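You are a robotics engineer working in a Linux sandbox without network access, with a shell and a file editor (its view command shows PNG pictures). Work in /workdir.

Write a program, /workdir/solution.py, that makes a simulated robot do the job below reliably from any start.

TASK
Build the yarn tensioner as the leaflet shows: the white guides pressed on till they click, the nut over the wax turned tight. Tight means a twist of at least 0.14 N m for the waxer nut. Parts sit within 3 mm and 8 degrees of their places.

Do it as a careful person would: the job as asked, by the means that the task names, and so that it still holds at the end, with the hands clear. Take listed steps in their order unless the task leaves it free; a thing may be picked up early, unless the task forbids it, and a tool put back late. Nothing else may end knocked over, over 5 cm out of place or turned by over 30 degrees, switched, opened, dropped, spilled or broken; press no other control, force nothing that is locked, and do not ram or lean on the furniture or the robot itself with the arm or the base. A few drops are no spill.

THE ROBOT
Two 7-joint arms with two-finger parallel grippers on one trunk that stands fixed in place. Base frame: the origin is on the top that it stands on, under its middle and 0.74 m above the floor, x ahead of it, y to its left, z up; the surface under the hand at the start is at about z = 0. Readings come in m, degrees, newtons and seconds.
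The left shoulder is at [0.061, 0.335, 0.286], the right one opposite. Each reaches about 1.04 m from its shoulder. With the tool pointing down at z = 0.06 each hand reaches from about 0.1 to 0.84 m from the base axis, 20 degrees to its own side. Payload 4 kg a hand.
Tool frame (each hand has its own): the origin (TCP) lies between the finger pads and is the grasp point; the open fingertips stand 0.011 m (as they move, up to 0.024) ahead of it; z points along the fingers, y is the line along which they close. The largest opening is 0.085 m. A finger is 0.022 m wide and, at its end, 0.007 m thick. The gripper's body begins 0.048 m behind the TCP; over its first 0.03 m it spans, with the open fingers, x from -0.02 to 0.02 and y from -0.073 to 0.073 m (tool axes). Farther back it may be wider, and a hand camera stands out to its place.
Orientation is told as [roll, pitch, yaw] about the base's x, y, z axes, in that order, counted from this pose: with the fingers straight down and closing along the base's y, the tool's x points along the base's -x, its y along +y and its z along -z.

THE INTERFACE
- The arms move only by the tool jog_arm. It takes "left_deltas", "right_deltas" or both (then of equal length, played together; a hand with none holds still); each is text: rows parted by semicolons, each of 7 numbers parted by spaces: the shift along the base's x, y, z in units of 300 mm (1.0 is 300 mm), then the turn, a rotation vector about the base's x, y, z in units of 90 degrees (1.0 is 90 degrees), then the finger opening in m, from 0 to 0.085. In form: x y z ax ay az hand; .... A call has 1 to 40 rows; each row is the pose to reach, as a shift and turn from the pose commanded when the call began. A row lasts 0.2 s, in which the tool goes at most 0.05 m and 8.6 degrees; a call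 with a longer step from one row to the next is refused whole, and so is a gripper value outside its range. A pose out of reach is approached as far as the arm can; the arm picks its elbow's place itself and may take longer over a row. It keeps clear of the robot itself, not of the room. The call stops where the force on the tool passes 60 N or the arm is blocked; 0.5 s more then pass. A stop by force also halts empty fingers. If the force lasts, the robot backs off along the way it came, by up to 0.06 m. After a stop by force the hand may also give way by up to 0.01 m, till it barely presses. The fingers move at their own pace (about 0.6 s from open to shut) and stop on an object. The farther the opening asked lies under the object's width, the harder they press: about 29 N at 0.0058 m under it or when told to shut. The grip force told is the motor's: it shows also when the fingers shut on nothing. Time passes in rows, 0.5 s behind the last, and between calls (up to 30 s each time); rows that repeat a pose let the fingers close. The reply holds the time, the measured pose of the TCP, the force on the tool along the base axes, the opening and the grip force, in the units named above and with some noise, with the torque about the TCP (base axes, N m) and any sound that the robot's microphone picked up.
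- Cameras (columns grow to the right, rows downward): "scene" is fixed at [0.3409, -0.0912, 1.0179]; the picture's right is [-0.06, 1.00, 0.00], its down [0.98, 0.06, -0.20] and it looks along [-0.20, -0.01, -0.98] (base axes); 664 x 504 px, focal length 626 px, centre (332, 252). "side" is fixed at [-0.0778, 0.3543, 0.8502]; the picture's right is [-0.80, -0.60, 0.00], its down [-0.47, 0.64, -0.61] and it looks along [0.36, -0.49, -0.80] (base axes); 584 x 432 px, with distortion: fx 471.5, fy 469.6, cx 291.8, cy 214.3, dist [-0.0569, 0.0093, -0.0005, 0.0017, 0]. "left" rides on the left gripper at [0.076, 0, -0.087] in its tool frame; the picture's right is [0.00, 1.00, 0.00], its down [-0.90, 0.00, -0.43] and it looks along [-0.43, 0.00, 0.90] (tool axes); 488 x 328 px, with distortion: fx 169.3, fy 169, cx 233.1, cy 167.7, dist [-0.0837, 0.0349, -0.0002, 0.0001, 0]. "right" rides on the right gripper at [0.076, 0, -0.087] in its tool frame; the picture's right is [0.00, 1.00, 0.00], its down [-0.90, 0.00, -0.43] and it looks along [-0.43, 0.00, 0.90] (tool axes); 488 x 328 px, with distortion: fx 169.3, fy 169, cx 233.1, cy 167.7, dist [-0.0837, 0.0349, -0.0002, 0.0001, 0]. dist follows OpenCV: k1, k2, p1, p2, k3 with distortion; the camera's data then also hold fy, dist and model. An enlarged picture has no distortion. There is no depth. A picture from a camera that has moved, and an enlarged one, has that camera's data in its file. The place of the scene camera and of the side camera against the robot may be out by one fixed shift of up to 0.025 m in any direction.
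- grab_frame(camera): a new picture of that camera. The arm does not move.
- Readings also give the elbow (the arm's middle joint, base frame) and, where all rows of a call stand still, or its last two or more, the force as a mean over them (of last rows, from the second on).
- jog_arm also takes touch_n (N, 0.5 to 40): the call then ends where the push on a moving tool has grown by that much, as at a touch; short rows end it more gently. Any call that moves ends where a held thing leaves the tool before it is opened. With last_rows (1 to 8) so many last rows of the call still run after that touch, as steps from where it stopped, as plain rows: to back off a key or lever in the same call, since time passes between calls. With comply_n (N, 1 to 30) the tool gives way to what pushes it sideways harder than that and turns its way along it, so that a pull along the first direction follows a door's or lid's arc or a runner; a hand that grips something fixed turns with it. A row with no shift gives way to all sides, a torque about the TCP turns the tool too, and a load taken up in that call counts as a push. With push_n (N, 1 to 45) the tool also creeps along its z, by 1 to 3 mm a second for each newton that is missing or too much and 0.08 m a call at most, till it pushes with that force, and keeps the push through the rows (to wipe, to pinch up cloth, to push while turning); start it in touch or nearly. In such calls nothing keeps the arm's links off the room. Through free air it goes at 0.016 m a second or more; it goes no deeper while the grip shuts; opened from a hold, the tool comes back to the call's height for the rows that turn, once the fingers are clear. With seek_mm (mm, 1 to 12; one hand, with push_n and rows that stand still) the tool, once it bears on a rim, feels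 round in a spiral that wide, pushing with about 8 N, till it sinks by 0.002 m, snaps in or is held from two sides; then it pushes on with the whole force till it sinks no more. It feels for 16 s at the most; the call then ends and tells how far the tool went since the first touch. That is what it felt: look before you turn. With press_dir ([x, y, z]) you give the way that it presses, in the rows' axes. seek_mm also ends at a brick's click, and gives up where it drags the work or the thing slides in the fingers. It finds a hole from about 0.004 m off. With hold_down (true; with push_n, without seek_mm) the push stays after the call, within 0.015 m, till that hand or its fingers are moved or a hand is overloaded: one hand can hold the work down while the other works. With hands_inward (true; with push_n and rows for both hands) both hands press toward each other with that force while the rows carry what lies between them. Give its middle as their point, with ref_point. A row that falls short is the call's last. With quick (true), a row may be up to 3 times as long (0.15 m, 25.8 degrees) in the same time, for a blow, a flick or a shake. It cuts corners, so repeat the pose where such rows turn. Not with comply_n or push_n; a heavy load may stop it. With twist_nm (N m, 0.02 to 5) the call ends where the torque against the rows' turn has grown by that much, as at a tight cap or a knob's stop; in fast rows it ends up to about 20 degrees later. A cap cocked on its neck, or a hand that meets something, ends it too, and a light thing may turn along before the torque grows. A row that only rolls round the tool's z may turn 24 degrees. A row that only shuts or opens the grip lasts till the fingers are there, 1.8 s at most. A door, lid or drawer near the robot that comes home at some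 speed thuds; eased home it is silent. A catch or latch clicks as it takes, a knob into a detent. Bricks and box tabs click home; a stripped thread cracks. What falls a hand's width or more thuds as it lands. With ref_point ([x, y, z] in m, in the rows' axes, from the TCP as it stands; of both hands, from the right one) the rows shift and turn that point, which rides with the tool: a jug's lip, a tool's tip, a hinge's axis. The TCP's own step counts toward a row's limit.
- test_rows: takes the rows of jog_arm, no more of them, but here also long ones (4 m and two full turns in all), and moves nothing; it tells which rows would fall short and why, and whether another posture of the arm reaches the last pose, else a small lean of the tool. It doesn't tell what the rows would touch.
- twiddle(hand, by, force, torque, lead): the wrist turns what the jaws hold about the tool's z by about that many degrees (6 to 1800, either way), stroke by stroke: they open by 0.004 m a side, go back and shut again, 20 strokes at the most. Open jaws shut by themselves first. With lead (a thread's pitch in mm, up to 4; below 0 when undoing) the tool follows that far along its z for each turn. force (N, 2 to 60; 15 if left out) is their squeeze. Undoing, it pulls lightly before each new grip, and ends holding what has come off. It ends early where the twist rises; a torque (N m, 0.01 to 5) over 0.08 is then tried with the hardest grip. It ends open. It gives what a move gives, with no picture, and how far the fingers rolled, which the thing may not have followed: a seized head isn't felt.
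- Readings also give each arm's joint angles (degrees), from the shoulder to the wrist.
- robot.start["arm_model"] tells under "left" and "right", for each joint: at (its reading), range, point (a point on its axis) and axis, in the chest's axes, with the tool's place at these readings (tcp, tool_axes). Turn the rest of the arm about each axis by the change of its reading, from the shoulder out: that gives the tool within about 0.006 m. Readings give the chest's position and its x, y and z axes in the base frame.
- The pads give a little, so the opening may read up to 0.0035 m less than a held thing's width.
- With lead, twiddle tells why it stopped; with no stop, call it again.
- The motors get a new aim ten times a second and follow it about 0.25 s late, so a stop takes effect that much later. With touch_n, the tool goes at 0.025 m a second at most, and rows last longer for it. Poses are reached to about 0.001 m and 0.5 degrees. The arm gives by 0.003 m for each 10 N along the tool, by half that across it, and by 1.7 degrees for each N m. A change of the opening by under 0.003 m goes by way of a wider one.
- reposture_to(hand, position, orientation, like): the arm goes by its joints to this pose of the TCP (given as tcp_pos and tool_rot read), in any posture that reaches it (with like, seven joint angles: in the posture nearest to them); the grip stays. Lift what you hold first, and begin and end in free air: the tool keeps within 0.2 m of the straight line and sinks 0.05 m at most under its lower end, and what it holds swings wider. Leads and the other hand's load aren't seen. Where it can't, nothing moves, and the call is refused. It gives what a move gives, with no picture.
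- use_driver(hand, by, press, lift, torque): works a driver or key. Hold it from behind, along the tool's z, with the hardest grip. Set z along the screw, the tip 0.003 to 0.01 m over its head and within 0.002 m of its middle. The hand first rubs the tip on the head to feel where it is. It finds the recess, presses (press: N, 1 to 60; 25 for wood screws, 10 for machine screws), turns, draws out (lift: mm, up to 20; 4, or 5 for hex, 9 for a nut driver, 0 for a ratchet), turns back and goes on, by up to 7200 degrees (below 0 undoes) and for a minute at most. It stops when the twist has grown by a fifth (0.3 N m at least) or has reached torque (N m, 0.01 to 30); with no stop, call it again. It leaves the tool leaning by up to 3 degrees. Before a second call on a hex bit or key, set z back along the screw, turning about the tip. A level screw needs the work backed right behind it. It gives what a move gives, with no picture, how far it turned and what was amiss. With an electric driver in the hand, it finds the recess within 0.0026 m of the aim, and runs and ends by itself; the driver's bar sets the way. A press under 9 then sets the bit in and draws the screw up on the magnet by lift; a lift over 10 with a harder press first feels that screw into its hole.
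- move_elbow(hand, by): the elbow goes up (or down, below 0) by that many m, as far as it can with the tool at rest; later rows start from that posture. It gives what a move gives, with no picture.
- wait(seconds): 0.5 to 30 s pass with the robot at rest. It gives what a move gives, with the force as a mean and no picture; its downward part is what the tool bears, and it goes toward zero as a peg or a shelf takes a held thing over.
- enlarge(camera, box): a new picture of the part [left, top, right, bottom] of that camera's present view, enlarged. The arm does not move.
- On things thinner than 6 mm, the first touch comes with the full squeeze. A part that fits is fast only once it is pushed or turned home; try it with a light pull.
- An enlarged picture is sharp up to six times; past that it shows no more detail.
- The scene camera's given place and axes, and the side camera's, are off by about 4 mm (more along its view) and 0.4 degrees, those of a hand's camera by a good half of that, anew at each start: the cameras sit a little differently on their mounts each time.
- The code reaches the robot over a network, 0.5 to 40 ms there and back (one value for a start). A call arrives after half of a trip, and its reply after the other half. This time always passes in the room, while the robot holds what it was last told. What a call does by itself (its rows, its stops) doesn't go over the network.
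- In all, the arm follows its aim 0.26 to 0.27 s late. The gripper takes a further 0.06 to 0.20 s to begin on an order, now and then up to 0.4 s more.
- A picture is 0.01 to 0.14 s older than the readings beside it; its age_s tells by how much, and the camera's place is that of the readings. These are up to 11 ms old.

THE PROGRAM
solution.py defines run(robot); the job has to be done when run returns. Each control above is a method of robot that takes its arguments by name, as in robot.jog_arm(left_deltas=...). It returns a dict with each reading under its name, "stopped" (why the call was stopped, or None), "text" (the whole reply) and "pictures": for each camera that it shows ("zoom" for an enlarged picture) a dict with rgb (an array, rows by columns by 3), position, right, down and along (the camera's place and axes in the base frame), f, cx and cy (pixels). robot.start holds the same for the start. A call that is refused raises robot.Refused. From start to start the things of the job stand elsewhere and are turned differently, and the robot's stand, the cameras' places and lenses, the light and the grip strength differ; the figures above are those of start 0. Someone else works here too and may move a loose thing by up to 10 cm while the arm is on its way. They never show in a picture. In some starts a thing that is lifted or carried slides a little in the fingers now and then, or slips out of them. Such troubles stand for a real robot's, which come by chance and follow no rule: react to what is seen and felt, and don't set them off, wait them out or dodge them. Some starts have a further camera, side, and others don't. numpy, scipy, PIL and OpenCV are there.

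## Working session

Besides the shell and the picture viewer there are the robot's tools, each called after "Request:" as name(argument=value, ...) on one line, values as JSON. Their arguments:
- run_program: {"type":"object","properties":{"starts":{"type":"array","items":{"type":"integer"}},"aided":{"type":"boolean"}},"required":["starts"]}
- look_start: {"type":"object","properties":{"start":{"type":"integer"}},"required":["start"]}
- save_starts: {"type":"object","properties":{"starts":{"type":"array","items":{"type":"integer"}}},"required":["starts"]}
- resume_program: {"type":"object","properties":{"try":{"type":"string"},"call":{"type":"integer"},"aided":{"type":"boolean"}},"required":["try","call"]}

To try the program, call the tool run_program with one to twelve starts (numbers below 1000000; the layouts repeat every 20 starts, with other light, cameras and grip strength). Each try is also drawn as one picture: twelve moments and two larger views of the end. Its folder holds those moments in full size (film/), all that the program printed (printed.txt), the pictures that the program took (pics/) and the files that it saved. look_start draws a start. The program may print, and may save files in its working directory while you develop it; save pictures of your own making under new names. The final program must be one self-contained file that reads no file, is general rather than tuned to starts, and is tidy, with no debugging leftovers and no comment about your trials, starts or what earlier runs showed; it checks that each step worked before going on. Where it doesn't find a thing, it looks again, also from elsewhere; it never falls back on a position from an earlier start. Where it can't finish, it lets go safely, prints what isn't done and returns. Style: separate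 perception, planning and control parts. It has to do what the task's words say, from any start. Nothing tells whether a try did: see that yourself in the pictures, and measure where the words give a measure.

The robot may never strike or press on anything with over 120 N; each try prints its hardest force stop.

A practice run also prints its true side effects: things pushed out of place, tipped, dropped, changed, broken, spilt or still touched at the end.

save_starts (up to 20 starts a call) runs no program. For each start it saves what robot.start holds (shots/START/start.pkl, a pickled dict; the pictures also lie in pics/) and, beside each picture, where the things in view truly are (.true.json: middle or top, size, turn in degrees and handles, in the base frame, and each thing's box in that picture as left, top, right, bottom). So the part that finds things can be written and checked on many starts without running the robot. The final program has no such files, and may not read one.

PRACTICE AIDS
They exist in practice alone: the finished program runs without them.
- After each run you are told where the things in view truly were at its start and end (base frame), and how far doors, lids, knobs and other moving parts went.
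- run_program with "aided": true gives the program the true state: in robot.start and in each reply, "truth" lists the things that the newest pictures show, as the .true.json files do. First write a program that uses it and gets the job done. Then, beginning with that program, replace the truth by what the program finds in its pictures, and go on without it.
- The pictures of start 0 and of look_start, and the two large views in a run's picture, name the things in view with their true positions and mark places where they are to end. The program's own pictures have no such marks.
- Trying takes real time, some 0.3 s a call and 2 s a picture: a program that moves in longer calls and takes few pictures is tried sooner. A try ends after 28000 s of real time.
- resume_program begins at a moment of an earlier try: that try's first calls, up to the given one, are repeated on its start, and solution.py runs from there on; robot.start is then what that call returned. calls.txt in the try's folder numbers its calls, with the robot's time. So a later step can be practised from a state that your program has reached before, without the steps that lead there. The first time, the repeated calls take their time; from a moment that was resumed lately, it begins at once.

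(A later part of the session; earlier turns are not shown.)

```bash
cd /workdir; cat dev/d_view.py dev/d_find.py
```

```text
# ======================================================================================
# Perception
# ======================================================================================

def nudged(pose, twist):
    """The pose shifted by twist[:3] and turned about its own origin by twist[3:] (radians)."""
    return Pose(pose.p + twist[:3], Rotation.from_rotvec(twist[3:]).as_matrix() @ pose.R)


def twist_between(old, new):
    return np.concatenate([new.p - old.p, Rotation.from_matrix(new.R @ old.R.T).as_rotvec()])


def leeway(shift, rotation, R=np.eye(3)):
    """The information matrix of a pose known to so many mm and degrees along the axes R."""
    weights = 1 / np.concatenate([np.multiply(shift, MM * np.ones(3)),
                                  np.radians(rotation) * np.ones(3)]) ** 2
    axes = np.kron(np.eye(2), R)
    return axes @ np.diag(weights) @ axes.T


@dataclass
class Mount:
    """What is known of a hand camera: how it sits off its given place, in its own axes, and
    what colour the bench has in its pictures."""
    error: np.ndarray = field(default_factory=lambda: np.zeros(6))
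    information: np.ndarray = field(default_factory=lambda: leeway(2.0, 0.22))
    bench: np.ndarray = field(default_factory=lambda: np.zeros(3))


def camera_pose(picture):
    axes = np.column_stack([picture[name] for name in ("right", "down", "along")])
    return Pose(np.array(picture["position"]), Rotation.from_matrix(axes).as_matrix())


class View:
    """One undistorted picture of a hand camera, with the pose of the hand that took it."""

    def __init__(self, picture, mount, tool, opening):
        self.rgb, self.mount, self.tool = picture["rgb"], mount, tool
        self.fingers = finger_blocks(opening)
        self.f, self.centre = picture["f"], np.array([picture["cx"], picture["cy"]]) - 0.5
        self.given = camera_pose(picture)
        self.tones = cv2.GaussianBlur(self.rgb.astype(np.float32) + 30, (0, 0), 0.7)

    @property
    def camera(self):
        return self.given @ nudged(Pose(np.zeros(3), np.eye(3)), self.mount.error)

    def project(self, points):
        local = self.camera.local(points)
        return self.centre + self.f * local[..., :2] / np.maximum(local[..., 2:], 1e-6)

    def pixel_size(self, points):
        """The length that a pixel spans at these points."""
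        return np.abs(self.camera.local(points)[..., 2]) / self.f

    def sees(self, points, border=2):
        """Whether the points lie in the picture and not behind the fingers."""
        pixels, size = self.project(points), np.array(self.rgb.shape[1::-1]) - 1
        seen = np.all((pixels > border) & (pixels < size - border), axis=-1)
        local, eye = self.tool.local(points[seen]), self.tool.local(self.camera.p)
        seen[seen] = ~np.any([block.hides(local, eye, 1.2 * MM) for block in self.fingers], axis=0)
        return seen

    def tones_at(self, pixels):
        """Colours, lifted a little off black, at a two-dimensional array of pixels."""
        return cv2.remap(self.tones, pixels.astype(np.float32), None, cv2.INTER_LINEAR,
                         borderMode=cv2.BORDER_REPLICATE)


class EdgeSearch:
    """The picture edges found across a shape's predicted edges, up to reach to either side."""
    STEP, FAINT, PLAIN = 0.5, 0.004, 0.025

    def __init__(self, view, shape, pose, reach, screens=()):
        camera = view.camera
        points, directions, lengths = shape.edges(pose.local(camera.p))
        points, directions = pose.apply(points), directions @ pose.R.T
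        seen = view.sees(points)
        for other, at in screens:
            seen[seen] = ~other.hides(at.local(points[seen]), at.local(camera.p))
        self.points, self.weights = points[seen], lengths[seen] / shape.spacing
        self.share = lengths[seen].sum() / max(lengths.sum(), 1e-9)
        if not seen.any():
            return
        local = camera.local(self.points)
        sheet = np.cross(local, directions[seen] @ camera.R)
        sheet /= np.maximum(np.linalg.norm(sheet[:, :2], axis=1, keepdims=True), 1e-12)
        self.pixel = local[:, 2] / view.f
        self.by_pose = np.hstack([sheet @ camera.R.T,
                                  np.cross(self.points - pose.p, sheet @ camera.R.T)])
        self.by_mount = -np.hstack([sheet, np.cross(local, sheet)])
        self.pixels, self.across = view.project(self.points), sheet[:, :2]
        self._find_edges(view, reach / self.pixel.min() + 3)

    def _find_edges(self, view, span):
        steps = np.arange(-span, span, self.STEP)
        line = self.pixels[:, None] + steps[:, None] * self.across[:, None]
        along = self.across[:, None, ::-1] * [-1, 1]
        before, on, after = (view.tones_at(line + 1.2 * k * along) for k in (-1, 0, 1))
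        slope = np.gradient(before + on + after, axis=1) / (3 * self.STEP)
        slope, skew = (np.sqrt(np.mean(g ** 2, axis=2)) for g in (slope, (after - before) / 2.4))
        left, middle, right = slope[:, :-2], slope[:, 1:-1], slope[:, 2:]
        strength = np.maximum((slope - 1.5 * skew) / on.mean(axis=2) - self.FAINT, 0)[:, 1:-1]
        peak = (middle > left) & (middle >= right)
        self.strength = peak * strength / (strength + self.PLAIN)
        nudge = peak * 0.5 * (left - right) / np.minimum(left - 2 * middle + right, -1e-9)
        self.offsets = (steps[1:-1] + self.STEP * nudge) * self.pixel[:, None]

    def pull(self, moved, blur):
        """Each point's remaining offset to the edges near it, its support, and its spread."""
        blur = np.hypot(blur, 0.5 * self.pixel)
        gaps = self.offsets - moved[:, None]
        votes = self.strength * np.exp(-0.5 * (gaps / blur[:, None]) ** 2)
        total = votes.sum(axis=1)
        return (votes * gaps).sum(axis=1) / (total + 1e-9), total / (total + 0.15), blur


@dataclass
class Fit:
    """A pose fitted to pictures; score tells how much of the shape's outline they show."""
    pose: Pose
    score: float
    information: np.ndarray
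    extent: float


def fit_edges(shape, pose, views, known, blurs=(1.5, 0.7, 0.3), screens=(), calibrate=False):
    """Moves the shape from pose till its edges lie on those of the pictures.

    known is the information matrix of the first pose; blurs (mm) tell how far off an edge is
    looked for in each pass; screens are (shape, pose) pairs that hide things behind them. With
    calibrate, the mounts of the cameras are fitted as well."""
    mounts = list({id(v.mount): v.mount for v in views}.values()) if calibrate else []
    first, errors = pose, [mount.error for mount in mounts]
    prior = block_diag(known, *(mount.information for mount in mounts))
    for blur in np.array(blurs) * MM:
        searches = [(v, EdgeSearch(v, shape, pose, 3 * blur, screens)) for v in views]
        searches = [(s, np.hstack([s.by_pose, *(s.by_mount * (m is v.mount) for m in mounts)]))
                    for v, s in searches if len(s.points)]
        if not searches:
            return Fit(first, 0.0, known, 0.0)
        drift = np.concatenate([twist_between(first, pose),
                                *(m.error - e for m, e in zip(mounts, errors))])
        step = np.zeros(len(prior))
        for narrowing in np.geomspace(1, 0.6, 8):
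            information, gradient, found = prior.copy(), -prior @ (drift + step), 0.0
            for search, slopes in searches:
                gaps, support, spread = search.pull(slopes @ step, blur * narrowing)
                weights = search.weights * support / (2 * spread) ** 2
                information += slopes.T @ (weights[:, None] * slopes)
                gradient += slopes.T @ (weights * gaps)
                found += search.weights @ support
            step += 1.4 * np.linalg.solve(information, gradient)
        pose = nudged(pose, step[:6])
        for i, mount in enumerate(mounts, 1):
            mount.error = mount.error + step[6 * i:6 * i + 6]
    spread = np.linalg.inv(information)
    for i, mount in enumerate(mounts, 1):
        mount.information = np.linalg.inv(spread[6 * i:6 * i + 6, 6 * i:6 * i + 6])
    return Fit(pose, found / sum(s.weights.sum() for s, _ in searches),
               np.linalg.inv(spread[:6, :6]), sum(s.share for s, _ in searches))


HOLE_SHADE = 0.12


def colour_of(tones):
    """Lightness, redness and blueness, as logarithms."""
    red, green, blue = np.moveaxis(np.log(np.maximum(tones, 1.0)), -1, 0)
    return np.stack([(red + green + blue) / 3, red - green, blue - green], axis=-1)


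def likeness(colours, reference):
    """From 0 to 1, how well colours suit a (mean, spread) pair."""
    mean, spread = np.array(reference, np.float32)
    return 1 / (1 + (np.sum(((colours - mean) / spread) ** 2, axis=-1) / 6) ** 2)


def learn_bench_colour(views):
    """Takes the commonest colour in these pictures of one camera for the bench's."""
    views[0].mount.bench = np.median(
        np.concatenate([colour_of(v.tones[::4, ::4]).reshape(-1, 3) for v in views]), axis=0)


def ridges(image, half):
    """What remains of an image where straight lines, 2 * half cells long, fit under it."""
    ends = np.round(half * heading(np.arange(0, 180, 10))[:, :2]).astype(int)
    lines = [cv2.line(np.zeros((2 * half + 1,) * 2, np.uint8), half + end, half - end, 1)
             for end in ends]
    return np.max([cv2.morphologyEx(image, cv2.MORPH_OPEN, line) for line in lines], axis=0)


class Map:
    """Pictures laid flat on a level plane over the bench; rows run along y, columns along x."""
    CORNER, CELL, SIZE = np.array([-0.08, -0.8]), 2 * MM, (420, 800)

    def __init__(self, views, height):
        self.height = height
        self.layers = [self._lay_flat(view) for view in views]
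        self.weight = sum(weight for _, weight in self.layers)

    def _lay_flat(self, view):
        camera = view.camera
        lens = np.array([[view.f, 0, view.centre[0]], [0, view.f, view.centre[1]], [0, 0, 1]])
        rows, columns = np.mgrid[:view.rgb.shape[0]:4, :view.rgb.shape[1]:4] + 1.5
        rays = unit(np.dstack([columns, rows, np.ones_like(rows)]) @ np.linalg.inv(lens).T
                    @ camera.R.T)
        quality = view.sees(camera.p + 0.3 * rays) * np.maximum(-rays[..., 2] - 0.4, 0) ** 2
        quality = cv2.resize(cv2.erode(quality.astype(np.float32), None), view.rgb.shape[1::-1])
        warp = lens @ camera.R.T @ np.column_stack([
            [self.CELL, 0, 0], [0, self.CELL, 0], [*self.CORNER, self.height] - camera.p])
        fine = max(self.CELL * view.f / camera.p[2] / 3, 0.3)
        colours = colour_of(cv2.GaussianBlur(view.tones, (0, 0), fine)) - view.mount.bench
        colours, weight = (cv2.warpPerspective(image.astype(np.float32), warp, self.SIZE,
                                               flags=cv2.INTER_LINEAR | cv2.WARP_INVERSE_MAP)
                           for image in (colours, quality))
        return (colours * (weight[..., None] > 0)).astype(np.float16), weight

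    def place(self, cell):
        return np.array([*(self.CORNER + self.CELL * np.asarray(cell)), self.height])

    def mean(self, measure):
        """A measure of the colours, averaged over the pictures that show each place."""
        total = sum(measure(colours.astype(np.float32)) * weight for colours, weight in self.layers)
        return total / (self.weight + 1e-4)

    def rectangles(self, block, colour, count, yaws=range(0, 180, 3)):
        """The poses at which the block's footprint best fills a patch of that colour."""
        seen = (self.weight > 1e-3).astype(np.float32)
        image = cv2.resize(np.dstack([seen * self.mean(lambda c: likeness(c, colour)), seen]),
                           None, fx=0.5, fy=0.5, interpolation=cv2.INTER_AREA)
        inner = np.round(block.half[:2] / self.CELL / 2).astype(int) * 2 + 1
        found, side = [], 460
        for yaw in yaws:
            R = turn(UP, yaw)[:2, :2]
            warp = np.column_stack([R, np.array(image.shape[1::-1]) / 2 - R @ [side / 2, side / 2]])
            turned = cv2.warpAffine(image, warp, (side, side),
                                    flags=cv2.INTER_LINEAR | cv2.WARP_INVERSE_MAP)
            inside, whole = (cv2.boxFilter(turned, -1, tuple(map(int, size)), normalize=False)
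                             for size in (inner, inner + 8))
            score = (inside[..., 0] / (0.7 * inside[..., 1] + 0.3 * inner.prod())
                     - (whole - inside)[..., 0] / ((whole - inside)[..., 1] + 20))
            for _ in range(count):
                _, best, _, cell = cv2.minMaxLoc(score)
                middle = self.place(2 * warp @ [*cell, 1] + 0.5) * [1, 1, 0]
                found.append((best, Pose(middle, turn(UP, yaw))))
                cv2.circle(score, cell, int(inner.min()), -1, -1)
        chosen = []
        for score, pose in sorted(found, key=lambda item: -item[0]):
            if score > 0.2 and all(np.linalg.norm(pose.p - other.p) > 1.8 * block.half[:2].min()
                                   for other in chosen):
                chosen.append(pose)
        return [pose.shifted(-pose.R @ (block.middle * [1, 1, 0])) for pose in chosen[:count]]

    def spots(self):
        """The places where something stands out from its surroundings, as a blob or by detail."""
        places = []
        for size, cap, blur, least in ((35, 0.4, 3, 0.07), (9, 0.15, 4, 0.013)):
            def contrast(colours):
                coded = np.clip(128 + colours * [110, 220, 220], 0, 255).astype(np.uint8)
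                apart = cv2.absdiff(coded, cv2.medianBlur(coded, size)).astype(np.float32) / 110
                return np.clip(np.linalg.norm(apart, axis=2) - 0.02, 0, cap)

            salience = cv2.GaussianBlur(self.mean(contrast), (0, 0), blur)
            salience -= 0.8 * ridges(salience, 20)
            peaks = (salience >= cv2.dilate(salience, np.ones((11, 11)))) & (salience > least)
            for cell in np.argwhere(peaks)[np.argsort(-salience[peaks])]:
                place = self.place(cell[::-1])
                if all(np.linalg.norm(place - other) > 10 * MM for other in places):
                    places.append(place)
        return places


def best_views(views, point, count):
    """The pictures that show a place whole and most sharply."""
    around = point + 0.028 * heading(np.arange(0, 360, 45))
    cost = [v.pixel_size(point) / max(unit(v.camera.p - point)[2], 0.1)
            / (v.sees(around).mean() + 1e-3) ** 4 for v in views]
    return [views[i] for i in np.argsort(cost)[:count] if views[i].sees(point[None])[0]]


class Patch:
    """The edges round a point, as a camera aimed at that point would show them."""
    PIXEL, HALF, REACH, BINS = 0.9 * MM, 48, 17, 8

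    def __init__(self, view, point):
        self.eye, self.point = view.camera.p, point
        self.R = frame_about(point - self.eye)
        across = np.arange(-self.HALF, self.HALF + 1) * self.PIXEL
        places = point + np.dstack(np.meshgrid(across, across)) @ self.R[:, :2].T
        fine = max(0.4 * self.PIXEL / view.pixel_size(point), 0.3)
        tones = cv2.remap(cv2.GaussianBlur(view.tones, (0, 0), fine),
                          view.project(places).astype(np.float32), None, cv2.INTER_LINEAR,
                          borderMode=cv2.BORDER_REPLICATE)
        self.colours = colour_of(tones) - view.mount.bench
        down, right = np.gradient(np.log(tones), axis=(0, 1))
        slopes = np.array([np.sqrt(np.mean((c * right + s * down) ** 2, axis=2))
                           for c, s, _ in heading(np.arange(self.BINS) * 180 / self.BINS)])
        slopes = np.maximum(slopes - 1.2 * np.roll(slopes, self.BINS // 2, axis=0) - 0.008, 0)
        edges = (view.sees(places) * slopes / (slopes + 0.04)).astype(np.float32)
        self.windows = sliding_window_view(edges, (2 * self.REACH + 1,) * 2, axis=(1, 2))

    @classmethod
    @lru_cache(maxsize=None)
    def templates(cls, kind):
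        """The kind's outline for all directions of its axis, in the patch's axes and pixels."""
        axes, outlines, eye = [], [], np.array([0, 0, -0.3])
        for slant in np.arange(0, 91 if kind.reversible else 181, 10):
            R = turn([0, 1, 0], 180 - slant)
            points, directions, lengths = kind.shape.edges(R.T @ eye)
            picks = np.searchsorted(np.cumsum(lengths), np.linspace(0, 0.99 * lengths.sum(), 100))
            points, directions = points[picks] @ R.T, directions[picks] @ R.T
            points = points / (1 - points[:, 2:] / eye[2]) / cls.PIXEL
            count = int(32 * np.sin(np.radians(slant))) + 1
            for spin in turn(UP, np.arange(count) * 360 / count):
                x, y, _ = (directions @ spin.T).T
                bins = np.round(np.arctan2(x, -y) / np.pi * cls.BINS).astype(int) % cls.BINS
                x, y, _ = np.round(points @ spin.T).astype(int).T + cls.HALF - cls.REACH
                axes.append(spin @ R[:, 2])
                outlines.append((bins, y, x))
        return np.array(axes), outlines

    def suits(self, kind):
        """Whether enough of the patch's middle has the kind's colour."""
        middle = slice(self.HALF - 14, self.HALF + 15)
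        return np.mean(likeness(self.colours[middle, middle], kind.colour) > 0.5) > 0.1

    def match(self, kind):
        """For each direction of the kind's axis: the axis, the best place and its score."""
        axes, outlines = self.templates(kind)
        scores = np.array([self.windows[outline].mean(axis=0) for outline in outlines])
        best = scores.reshape(len(scores), -1).argmax(axis=1)
        shifts = np.column_stack(np.unravel_index(best, scores.shape[1:])[::-1]) - self.REACH
        axes = axes @ self.R.T
        if kind.reversible:
            axes *= np.where(axes[:, 2:] < 0, -1, 1)
        return axes, self.point + self.PIXEL * shifts @ self.R[:, :2].T, scores.max(axis=(1, 2))


def colour_match(part, views):
    """From 0 to 1, how much of the part's surface has the kind's colour in the pictures."""
    kind, pose, shares = part.kind, part.pose, []
    for view in views:
        skin = kind.skin[::3][~kind.shape.hides(kind.skin[::3], pose.local(view.camera.p))]
        points = pose.apply(0.85 * skin)
        points = points[view.sees(points)]
        if len(points):
            colours = colour_of(view.tones_at(view.project(points)[None])) - view.mount.bench
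            shares.append(likeness(colours, kind.colour).mean())
    return np.mean(shares) if shares else 0.0


def hole_at_foot(pose, views):
    """Above zero if the pictures show a guide's hole at its foot, below zero if at its head."""
    evidence, circle = 0.0, heading(np.arange(0, 360, 30))
    for view, end in product(views, (-1, 1)):
        middle = pose.p + end * GUIDE.body.top * pose.axis
        facing = end * pose.axis @ unit(view.camera.p - middle)
        if facing > 0.25 and view.sees(middle[None])[0]:
            rings = middle + np.multiply.outer([1.7 * MM, 5.8 * MM], circle @ pose.R.T)
            inner, outer = np.median(colour_of(view.tones_at(view.project(rings)))[..., 0], axis=1)
            evidence -= end * facing * np.clip((outer - inner) / HOLE_SHADE - 1, -1, 1)
    return evidence


def squared(pose, views):
    """The wax roll's pose, spun till its x axis runs along a side of its square hole."""
    fits = [fit_edges(WAX_HOLE, pose @ spun(spin), views, leeway(0.5, (0.5, 0.5, 8), pose.R),
                      (0.6, 0.3, 0.2)) for spin in range(-45, 45, 15)]
    best = max(fits, key=lambda fit: fit.score)
    return Pose(pose.p, frame_about(pose.axis, best.pose.R[:, 0]))


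def fit_loose(kind, pose, views):
    """Fits a part that rests on something; a nearly upright or level axis is taken to be so."""
    known = leeway((5, 5, 2), 0.2 if pose.axis[2] == 1 else 10)
    fit = fit_edges(kind.shape, pose, views, known, (1.6, 0.8))
    axis, slack = fit.pose.axis, 6.0
    if abs(axis[2]) > np.cos(np.radians(7)):
        axis, slack = np.sign(axis[2]) * UP, 0.2
    elif abs(axis[2]) < np.sin(np.radians(6)):
        axis, slack = unit(axis * [1, 1, 0]), (0.2, 5, 0.2)
    if kind.reversible and axis[2] < 0 or kind is GUIDE and hole_at_foot(fit.pose, views) < -0.2:
        axis = -axis
    pose = Pose(fit.pose.p, frame_about(axis, UP if abs(axis[2]) < 0.9 else None))
    known = leeway(2.0, slack, pose.R[:, [1, 0, 2]])
    return fit_edges(kind.shape, pose, views, known, (0.7, 0.35))


def plausibility(part, scene):
    """About 1 for a part that can lie like that; less if it would float, sink in or topple."""
    gaps = clearance(scene.obstacles(but=part), part.skin[:, None]) + 1.3 * MM
    bearing = part.skin[gaps < gaps.min() + 2.5 * MM] - part.pose.p
    overhang = (bearing @ heading(np.arange(0, 360, 20)).T).min(axis=0).max()
    on_bed = BED_PLATE.distance(scene.bed.local(part.pose.p * [1, 1, 0])) < 1 * MM
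    return (np.interp(abs(gaps.min()), [4 * MM, 20 * MM], [1, 0.5])
            * np.interp(overhang, [2 * MM, 6 * MM], [1, 0.8]) * (0.75 if on_bed else 1)
            * np.interp(part.pose.axis[2], [-0.3, -0.2, 0.99, 0.995], [0.9, 1, 1, 1.08]))


def recognise(kind, patch, views, scene):
    """Parts of this kind at the poses that the patch suggests, each with its credibility."""
    axes, places, scores = patch.match(kind)
    upright = np.argmin(angle_between(axes, UP))
    tries = [(UP, places[upright])] if scores[upright] > max(0.55 * scores.max(), 0.12) else []
    for i in np.argsort(-scores):
        if len(tries) == 4 or scores[i] < max(0.8 * scores.max(), 0.15):
            break
        if all(angle_between(axes[i], axis) > (8 if axis is UP else 22) for axis, _ in tries):
            tries.append((axes[i], places[i]))
    for axis, place in tries:
        pose, ray = Pose(place, frame_about(axis)), place - patch.eye
        for _ in range(2):
            pose = pose.shifted(ray * (scene.resting(kind, pose).p - pose.p)[2] / ray[2])
        fit = fit_loose(kind, pose, views)
        part = Part(kind, fit.pose)
        part.credibility = (fit.score * (0.6 + 0.4 * colour_match(part, views))
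                            * plausibility(part, scene))
        yield part


def examine(point, views, scene, kinds, patch_count=1, view_count=3):
    """The likeliest part of these kinds near a point, or None if nothing suggests one."""
    views = best_views(views, point, view_count)
    patches = [Patch(view, point) for view in views]
    found = [part for kind in kinds if any(patch.suits(kind) for patch in patches)
             for patch in patches[:patch_count] for part in recognise(kind, patch, views, scene)]
    return max(found, key=lambda part: part.credibility, default=None)


def find_parts(views, scene):
    """Adds the missing parts that these pictures show to the scene; returns doubtful places."""
    kinds, guesses = [kind for kind in KINDS if scene.missing(kind) > 0], []
    for spot in Map(views, 12 * MM).spots():
        taken = scene.obstacles() + [(part.kind.body, part.pose, 8 * MM)
                                     for part in guesses if part.credibility > 0.5]
        if scene.on_bench(spot) and clearance(taken, spot[None, None] + UP * 7 * MM)[0] > 0:
            part = examine(spot, views, scene, kinds)
            guesses += [part] if part else []
    doubtful = []
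    for part in sorted(guesses, key=lambda guess: -guess.credibility):
        if any(part.overlaps(other) for other in scene.loose):
            continue
        if part.credibility > 0.3 and scene.missing(part.kind) > 0:
            scene.loose.append(part)
        elif all(np.linalg.norm(part.pose.p - place) > 0.02 for place in doubtful):
            doubtful.append(part.pose.p)
    return doubtful


def flat(shift, sink, rotation):
    """The leeway of something that lies flat: mm across, mm in height, degrees about upright."""
    return leeway((shift, shift, sink), (0.2, 0.2, rotation))


def find_leaflet(views):
    found = Map(views, 0.0).rectangles(LEAFLET_HEM, PAPER_COLOUR, 1, range(-110, -69))
    return found[0] if found else None


def find_boards(views):
    return [fit_edges(Shape(BOARD, spacing=8), pose, best_views(views, pose.p, 6),
                      flat(6, 0.1, 2), (4, 2, 1)).pose
            for pose in Map(views, 9 * MM).rectangles(BOARD, BOARD_COLOUR, 2)]


def find_bed(views, scene):
    """The bed's pose from no knowledge of it, or None."""
    fits = [fit_edges(scene.bed_shape(), pose @ spun(way), best_views(views, pose.p, 4),
                      flat(8, 0.5, 3), (4, 2, 1))
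            for pose in Map(views, PLATE * MM).rectangles(BED_PLATE, BED_COLOUR, 2)
            for way in (0, 180)]
    best = max(fits, key=lambda fit: fit.score, default=None)
    return best.pose if best and best.score > 0.42 else None


def fit_bed(views, scene, screens=(), calibrate=False):
    """Measures the bed near where it was last seen, looking wider if it is not quite there."""
    shape = scene.bed_shape()
    fits = []
    for shift, blurs in ((2, (1.2, 0.6, 0.3)), (10, (4, 2.2, 1.2, 0.6, 0.3))):
        if calibrate and shift < 10:
            continue
        fits.append(fit_edges(shape, scene.bed, views, flat(shift, 1.5, shift / 2), blurs,
                              screens, calibrate))
        if fits[-1].score > 0.55:
            break
    return max(fits, key=lambda fit: fit.score)


def fit_again(part, view, scene):
    """The part's pose as one more picture shows it, or None if it is no longer there."""
    fit = fit_edges(part.kind.shape, part.pose, [view], leeway((1.5, 1.5, 0.8), 0.3),
                    (1.6, 0.8, 0.35), [(scene.bed_shape(), scene.bed)])
    near = np.linalg.norm(fit.pose.p - part.pose.p) < 5 * MM
    return fit.pose if near and fit.score > 0.4 else None


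def between_pads(pose):
    """A pose in the tool frame as the closing pads leave it: in their middle and along them."""
    return Pose(pose.p * [1, 0, 1], turn_between(pose.axis, pose.axis * [1, 0, 1]) @ pose.R)


def fit_held(load, view):
    """Measures a part in the fingers; load has its last known pose in the tool frame.

    If it is not where it was, it is looked for as having slid or swung between the pads."""
    kind, pose = load.kind, view.tool @ load.pose

    def fit_from(start, slide, swing):
        known = leeway((slide, 0.3, 2 * slide), (0.5, swing, 0.5), frame_about(
            start.axis, np.cross(view.tool.R[:, 1], start.axis)))
        return fit_edges(kind.shape, start, [view], known, (1.2, 0.6, 0.3))

    best = fit_from(pose, 0.7, 2.0)
    if best.score < 0.55:
        fits = [fit_from(Pose(pose.p + view.tool.R[:, 0] * across * MM - UP * down * MM,
                              turn(view.tool.R[:, 1], swing) @ pose.R), 2.0, 8.0)
                for across, down, swing in product((-4, 0, 4), (-3, 2, 7), (-15, 0, 15))]
        best = max([best] + [fit for fit in fits if fit.score > best.score + 0.08],
                   key=lambda fit: fit.score)
    pose = squared(best.pose, [view]) if kind is WAX else best.pose
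    return Part(kind, view.tool.inverse() @ pose, best.score)


def find_on_post(seat, views, scene):
    """The seat's part if it sits on its post at any height, else None."""
    screens, found = [(scene.bed_shape(but=seat), scene.bed)], []
    for rise in np.arange(0, seat.travel + 2 * MM, 4 * MM):
        fit = fit_edges(seat.kind.shape, (scene.bed @ seat.pose).shifted(UP * rise), views,
                        leeway((0.5, 0.5, 2.5), (1.5, 1.5, 0.5)), (1.2, 0.6, 0.35), screens)
        part = Part(seat.kind, fit.pose)
        part.credibility = fit.score * (0.6 + 0.4 * colour_match(part, views)) * (
            1.0 if rise else 1.1)
        found.append(part)
    best = max(found, key=lambda part: part.credibility)
    return best if best.credibility > 0.4 else None
```

```bash
cd /workdir; for s in 20 22 27 29 31 37 38; do echo "== $s"; grep -n "= twist" runs/011_start$s/log.txt | awk '{print $NF}' | tr '\n' ' '; echo; cat runs/011_start$s/printed.txt | head -30; done
```

```text
== 20
0.0811 0.1032 0.0789 0.1191 0.1211 0.1378 0.1586 0.1797 0.1639 0.1836 0.1414 0.1731 0.1318 0.1105 0.0953 0.0695 0.0438 0.0153 0.0886 0.1630 0.1753 0.1691 0.1598 0.1658 0.1700 0.1756 0.3013 
built 11 real 4900 cpu 311
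== 22
0.0877 0.1032 0.0837 0.1047 0.0928 0.0913 0.0864 0.0364 0.0134 0.1556 0.1812 0.1623 0.1789 0.1911 
Trouble with the porcelain guide on the pin by the outer post: the left arm did not get where it was sent.
Trouble with the porcelain guide on the pin by the waxer: it cannot be set down as it is held.
Trouble with the steel disc on the middle post: the steel disc has left the right fingers.
Trouble with the red weight on the outer post: the red weight has left the right fingers.
Trouble with the blue weight on the middle post: it cannot go to its seat as it is held.
Trouble with the blue weight on the middle post: it cannot go to its seat as it is held.
Trouble with the blue weight on the middle post: it cannot go to its seat as it is held.
Trouble with the waxer nut on the waxer's stud: the waxer nut has left the right fingers.
built 11 real 4823 cpu 382
== 27
0.0624 0.0957 0.1151 0.0871 0.0415 0.0897 0.0557 0.0550 -0.0254 0.1955 
built 11 real 3109 cpu 166
== 29
0.0785 0.0522 0.0403 0.0217 -0.0082 -0.0208 0.0454 0.0506 -0.0499 0.0256 -0.0237 -0.0147 0.0568 0.0535 0.0007 0.0364 -0.0403 0.0075 0.0587 0.0641 0.0208 0.0469 -0.0076 0.0147 0.0672 0.0612 0.0690 0.0371 0.0537 -0.0004 0.0801 0.0619 -0.0209 0.0295 0.0624 0.0143 0.0779 0.1118 0.1079 0.1188 0.0868 0.0778 0.0565 0.0555 0.0031 0.1225 0.1371 0.1189 0.1331 0.1285 0.1199 0.0869 0.0689 0.0793 0.0338 0.1064 0.0446 0.0636 0.0126 0.0925 0.0599 0.0327 0.1257 0.1124 0.0904 0.1310 0.1378 0.1206 0.0798 0.0169 0.1492 0.1769 0.1679 0.1435 0.1084 0.1255 0.1347 0.1003 0.1218 0.1051 0.0491 0.0919 0.0171 0.0825 0.1127 0.1603 0.1634 0.1062 0.1089 0.0931 0.1033 0.0809 0.0829 0.1059 0.0770 0.0740 0.0574 0.0221 0.0712 0.0999 0.1219 0.1833 0.1277 0.1324 0.1597 0.1140 0.1063 0.0871 0.0748 0.0981 0.0947 0.0745 0.0551 0.0546 0.0288 0.0454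 0.0962 0.1297 0.1856 0.1593 0.1575 0.1329 0.1373 0.1519 0.1337 0.0828 0.1169 0.0613 0.0486 0.0633 -0.0264 0.0642 0.0853 0.1639 0.1886 0.1944 
Trouble with the porcelain guide on the pin by the outer post: the right arm did not get where it was sent.
Trouble with the waxer nut on the waxer's stud: it does not get tight.
built 11 real 11352 cpu 481
== 31
0.0182 0.0308 -0.0659 0.0260 0.0060 0.0336 0.0144 0.0221 0.0101 -0.0845 0.0363 0.0236 0.0149 -0.0154 -0.0120 -0.0013 0.0088 0.0545 0.0797 0.0580 0.1112 0.1067 0.0973 0.1499 0.1360 0.1488 0.1226 0.1248 0.1424 0.1549 0.1756 0.1670 0.1668 0.1596 0.1995 
Trouble with the porcelain guide on the pin by the waxer: the left arm did not get where it was sent.
Trouble with the porcelain guide on the pin by the waxer: the left fingers did not get the porcelain guide.
Trouble with the porcelain guide on the pin by the waxer: the left arm did not get where it was sent.
Trouble with the porcelain guide on the pin by the waxer: the left arm did not get where it was sent.
built 11 real 5417 cpu 313
== 37
0.0572 0.0504 0.0753 0.1107 0.1149 0.1394 0.1466 0.1441 0.1610 0.1708 0.1801 0.1851 0.1401 0.1407 0.1539 0.1016 0.0972 0.0890 0.0628 0.0560 0.0228 -0.0216 0.0570 0.1085 0.1483 0.1806 0.1393 0.1862 0.1251 0.1791 0.1893 0.1586 0.1740 0.2196 
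Trouble with the porcelain guide on the pin by the outer post: it sits askew in the fingers.
Trouble with the brass cup on the outer post: the brass cup has left the right fingers.
Trouble with the brass cup on the middle post: the brass cup has left the right fingers.
Trouble with the wax roll on the square post: the left arm did not get where it was sent.
built 11 real 5348 cpu 278
== 38
0.0997 0.1240 0.1324 0.1394 0.1608 0.1606 0.1781 0.1536 0.1600 0.1713 0.1393 0.1364 0.0897 0.1181 0.1633 0.0449 0.0211 0.0205 0.1003 0.1257 0.1417 0.1521 0.2523 
Trouble with the porcelain guide on the pin by the waxer: the left arm has no free route.
built 11 real 5037 cpu 414
```

```bash
cd /workdir; grep -n "screw_tight" runs/011_start20/log.txt; awk '/> screw_tight/{f=1} f' runs/011_start20/log.txt | cut -c1-230 | tail -75
```

```text
333:1015.0 #480   > screw_tight  the waxer nut on the waxer's stud
1015.0 #480   > screw_tight  the waxer nut on the waxer's stud
1015.0 #480    > stroke  the waxer nut on the waxer's stud
1015.0 #480    = stroke 150 
1015.0 #481       . jog_arm {'twist_nm': 0.07} [ 216.1 -142.7   89.3] F [-3.9, 1.3, 0.9] M [-0.01, -0.06, 0.01] R [0.7, -0.5, 61.7]  w 0.0264 35.6   
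1025.2 #483       . jog_arm {'touch_n': 6} [ 217.2 -141.4   90.2] F [-1.1, -1.1, 0.9] M [-0.02, -0.03, 0.02] R [0.8, -0.9, -148.1]  w 0.0352 0.1   
1031.4 #485       . jog_arm {'twist_nm': 0.07} [ 216.2 -142.4   89.4] F [-5.9, 1.7, 3.2] M [-0.06, -0.06, -0.01] R [0.8, -0.6, 61.7]  w 0.0258 36.0   
1040.9 #487       . jog_arm {'touch_n': 6} [ 216.1 -140.1   89.1] F [1.1, 0.1, 0.6] M [0.03, -0.02, -0.02] R [0.8, -0.9, -148.2]  w 0.0353 0.1   
1047.1 #489       . jog_arm {'twist_nm': 0.07} [ 216.3 -142.9   88.9] F [-4.7, 1.3, 1.2] M [0.0, -0.01, -0.01] R [0.9, -0.8, 61.7]  w 0.0259 34.9   
1057.2 #491       . jog_arm {'touch_n': 6} [ 217.1 -140.6   88.9] F [0.4, -0.5, -0.2] M [-0.03, -0.02, -0.02] R [0.6, -0.9, -147.8]  w 0.0351 0.0   
1063.6 #493       . jog_arm {'twist_nm': 0.07} [ 216.  -143.1   88.5] F [-6.0, -1.2, 0.7] M [0.0, -0.09, 0.01] R [0.7, -0.5, 61.5]  w 0.0261 34.7   
1073.1 #495       . jog_arm {'touch_n': 6} [ 217.  -139.8   88. ] F [0.4, -0.5, 0.7] M [0.02, -0.01, -0.01] R [0.7, -0.9, -147.9]  w 0.0352 0.1   
1079.0 #497       . jog_arm {'twist_nm': 0.07} [ 216.3 -142.4   88. ] F [-6.3, 0.0, 0.6] M [-0.04, -0.03, 0.04] R [0.9, -0.6, 61.9]  w 0.0258 34.8   
1088.5 #499       . jog_arm {'touch_n': 6} [ 218.  -141.1   87.9] F [-0.6, -0.3, 0.6] M [0.01, -0.04, 0.03] R [0.7, -0.9, -148.0]  w 0.0352 0.1   
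1094.8 #501       . jog_arm {'twist_nm': 0.07} [ 215.9 -143.3   87.5] F [-5.7, 0.6, 0.5] M [-0.03, -0.12, 0.0] R [0.9, -0.6, 61.8]  w 0.0261 34.8   
1104.5 #503       . jog_arm {'touch_n': 6} [ 217.  -140.8   87.9] F [0.1, -0.6, 0.2] M [0.0, 0.02, -0.02] R [0.7, -0.8, -148.1]  w 0.0352 0.2   
1110.7 #505       . jog_arm {'twist_nm': 0.07} [ 216.1 -142.9   87.2] F [-4.3, -1.2, 0.8] M [-0.07, -0.09, 0.0] R [0.9, -0.6, 61.6]  w 0.0259 35.0   
1120.6 #507       . jog_arm {'touch_n': 6} [ 216.9 -140.7   86.7] F [-0.7, -0.7, -0.6] M [0.01, 0.0, 0.01] R [0.7, -0.9, -148.1]  w 0.0351 0.1   
1126.5 #509       . jog_arm {'twist_nm': 0.07} [ 216.2 -142.9   86.6] F [-5.8, 1.4, 1.1] M [-0.02, -0.07, -0.01] R [0.9, -0.6, 61.7]  w 0.0262 35.1   
1136.0 #511       . jog_arm {'touch_n': 6} [ 217.8 -140.4   86.7] F [-0.9, 0.1, 0.5] M [0.0, -0.01, -0.01] R [0.6, -0.9, -147.9]  w 0.0351 0.1   
1142.1 #513       . jog_arm {'twist_nm': 0.07} [ 216.  -143.4   86.6] F [-4.1, -2.6, -0.4] M [-0.11, 0.04, -0.01] R [0.8, -0.6, 61.7]  w 0.0259 35.2   
1152.0 #515       . jog_arm {'touch_n': 6} [ 217.3 -140.5   86.3] F [0.3, 0.3, -0.3] M [0.02, 0.0, 0.01] R [0.7, -0.8, -148.0]  w 0.0354 0.1   
1157.7 #517       . jog_arm {'twist_nm': 0.07} [ 215.9 -143.1   86. ] F [-4.7, 0.3, -0.2] M [-0.06, -0.06, 0.0] R [0.8, -0.5, 61.5]  w 0.0259 35.1   
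1167.6 #519       . jog_arm {'touch_n': 6} [ 217.2 -140.5   85.8] F [1.1, 0.1, 0.8] M [0.0, -0.01, 0.0] R [0.8, -0.9, -148.2]  w 0.0352 0.1   
1174.0 #521       . jog_arm {'twist_nm': 0.07} [ 216.2 -142.9   85.6] F [-4.8, 2.9, 1.7] M [-0.02, -0.11, 0.05] R [0.8, -0.7, 61.6]  w 0.026 34.9   
1183.5 #523       . jog_arm {'touch_n': 6} [ 217.1 -141.1   85.6] F [0.1, 0.2, 0.0] M [-0.01, 0.01, -0.02] R [0.9, -0.8, -148.2]  w 0.0355 0.0   
1189.9 #525       . jog_arm {'twist_nm': 0.07} [ 216.4 -142.6   85.1] F [-5.5, 0.9, 1.2] M [-0.05, -0.02, 0.03] R [0.9, -0.6, 61.8]  w 0.026 35.8   
1199.4 #527       . jog_arm {'touch_n': 6} [ 216.5 -140.7   85.1] F [-0.4, -0.6, 0.6] M [-0.03, -0.02, -0.04] R [0.5, -0.7, -148.0]  w 0.0351 0.2   
1205.8 #529       . jog_arm {'twist_nm': 0.07} [ 217.3 -141.7   85.1] F [-0.4, -0.6, 1.3] M [-0.02, 0.01, -0.07] R [0.7, -0.8, 166.1]  w 0.0257 35.0 stopped in row 13 (left hand): the torque grew by the amount asked; the commanded
1210.4 #531       . jog_arm {'touch_n': 6} [ 216.2 -141.7   85.7] F [0.1, -0.1, 0.1] M [-0.01, -0.04, -0.02] R [0.8, -0.9, -147.8]  w 0.0351 0.0   
1223.8 #542    = twist 0.0811 
1233.7 #552    = twist 0.1032 
1243.6 #562    = twist 0.0789 
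1253.5 #572    = twist 0.1191 
1263.4 #582    = twist 0.1211 
1273.3 #592    = twist 0.1378 
1283.1 #602    = twist 0.1586 
1293.0 #612    = twist 0.1797 
1302.9 #622    = twist 0.1639 
1312.8 #632    = twist 0.1836 
1322.7 #642    = twist 0.1414 
1332.5 #652    = twist 0.1731 
1342.4 #662    = twist 0.1318 
1352.3 #672    = twist 0.1105 
1362.2 #682    = twist 0.0953 
1372.1 #692    = twist 0.0695 
1382.0 #702    = twist 0.0438 
1391.8 #712    = twist 0.0153 
1392.8 #714       . jog_arm {'touch_n': 6} [ 214.7 -142.    86. ] F [-0.2, 0.4, -0.4] M [0.02, -0.02, 0.02] R [0.7, -0.7, -147.8]  w 0.0355 0.0   
1395.6 #716       . jog_arm {'twist_nm': 0.07} [ 215.  -142.3   86.1] F [-0.2, 0.0, 0.0] M [0.04, 0.03, -0.14] R [0.7, -0.7, -149.2]  w 0.026 35.3 stopped in row 2 (left hand): the torque grew by the amount asked; the commanded po
1398.5 #718       . jog_arm {'touch_n': 6} [ 214.9 -142.3   86. ] F [-0.2, 0.2, -0.1] M [0.0, 0.0, -0.01] R [0.7, -0.7, -147.6]  w 0.0351 0.0   
1410.7 #729    = twist 0.0886 
1420.6 #739    = twist 0.1630 
1430.5 #749    = twist 0.1753 
1440.4 #759    = twist 0.1691 
1450.3 #769    = twist 0.1598 
1460.2 #779    = twist 0.1658 
1470.1 #789    = twist 0.1700 
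1479.9 #799    = twist 0.1756 
1489.8 #809    = twist 0.3013 
1492.7 #811   > check  the waxer nut on the waxer's stud
1495.9 #815    = fit_bed fit<[183.1 -84.5   2.3] z[0.   0.01 1.  ] x-58.2>s0.61 e1.54 
1495.9 #815    = find_on_post waxer nut<[ 218.4 -141.7   65.8] z[-0.  0.  1.] x-58.2>c0.79 
1495.9 #815   = check waxer nut<[ 218.4 -141.7   65.8] z[-0.  0.  1.] x-58.2>c0.79 
1495.9 #815  > inspect 
1503.6 #820   = fit_bed fit<[182.8 -85.1   2.4] z[0. 0. 1.] x-58.5>s0.66 e1.98 
1503.6 #820   = find_on_post porcelain guide<[119.1  18.5  40.8] z[ 0. -0.  1.] x-58.5>c0.53 
1503.6 #820   = find_on_post porcelain guide<[ 246.9 -189.5   39.9] z[-0.01  0.    1.  ] x-58.5>c0.68 
1503.6 #820   = find_on_post red weight<[150.4 -31.8  41.5] z[ 0.01 -0.    1.  ] x-58.5>c0.62 
1503.6 #820   = find_on_post blue weight<[183.8 -87.8  45.5] z[0.   0.01 1.  ] x-58.5>c0.63 
1503.6 #820   = find_on_post waxer nut<[ 217.9 -142.4   65.4] z[ 0. -0.  1.] x-58.5>c0.76 
1517.2 #822     posture left (np.float64(0.09917439353735283), np.float64(43.59755287191501)) [-31.5 -19.   26.2  95.4   8.5 101.6 -17. ] [[-75.1  -15.04  -0.    94.59   0.02 100.44   0.04]]
```

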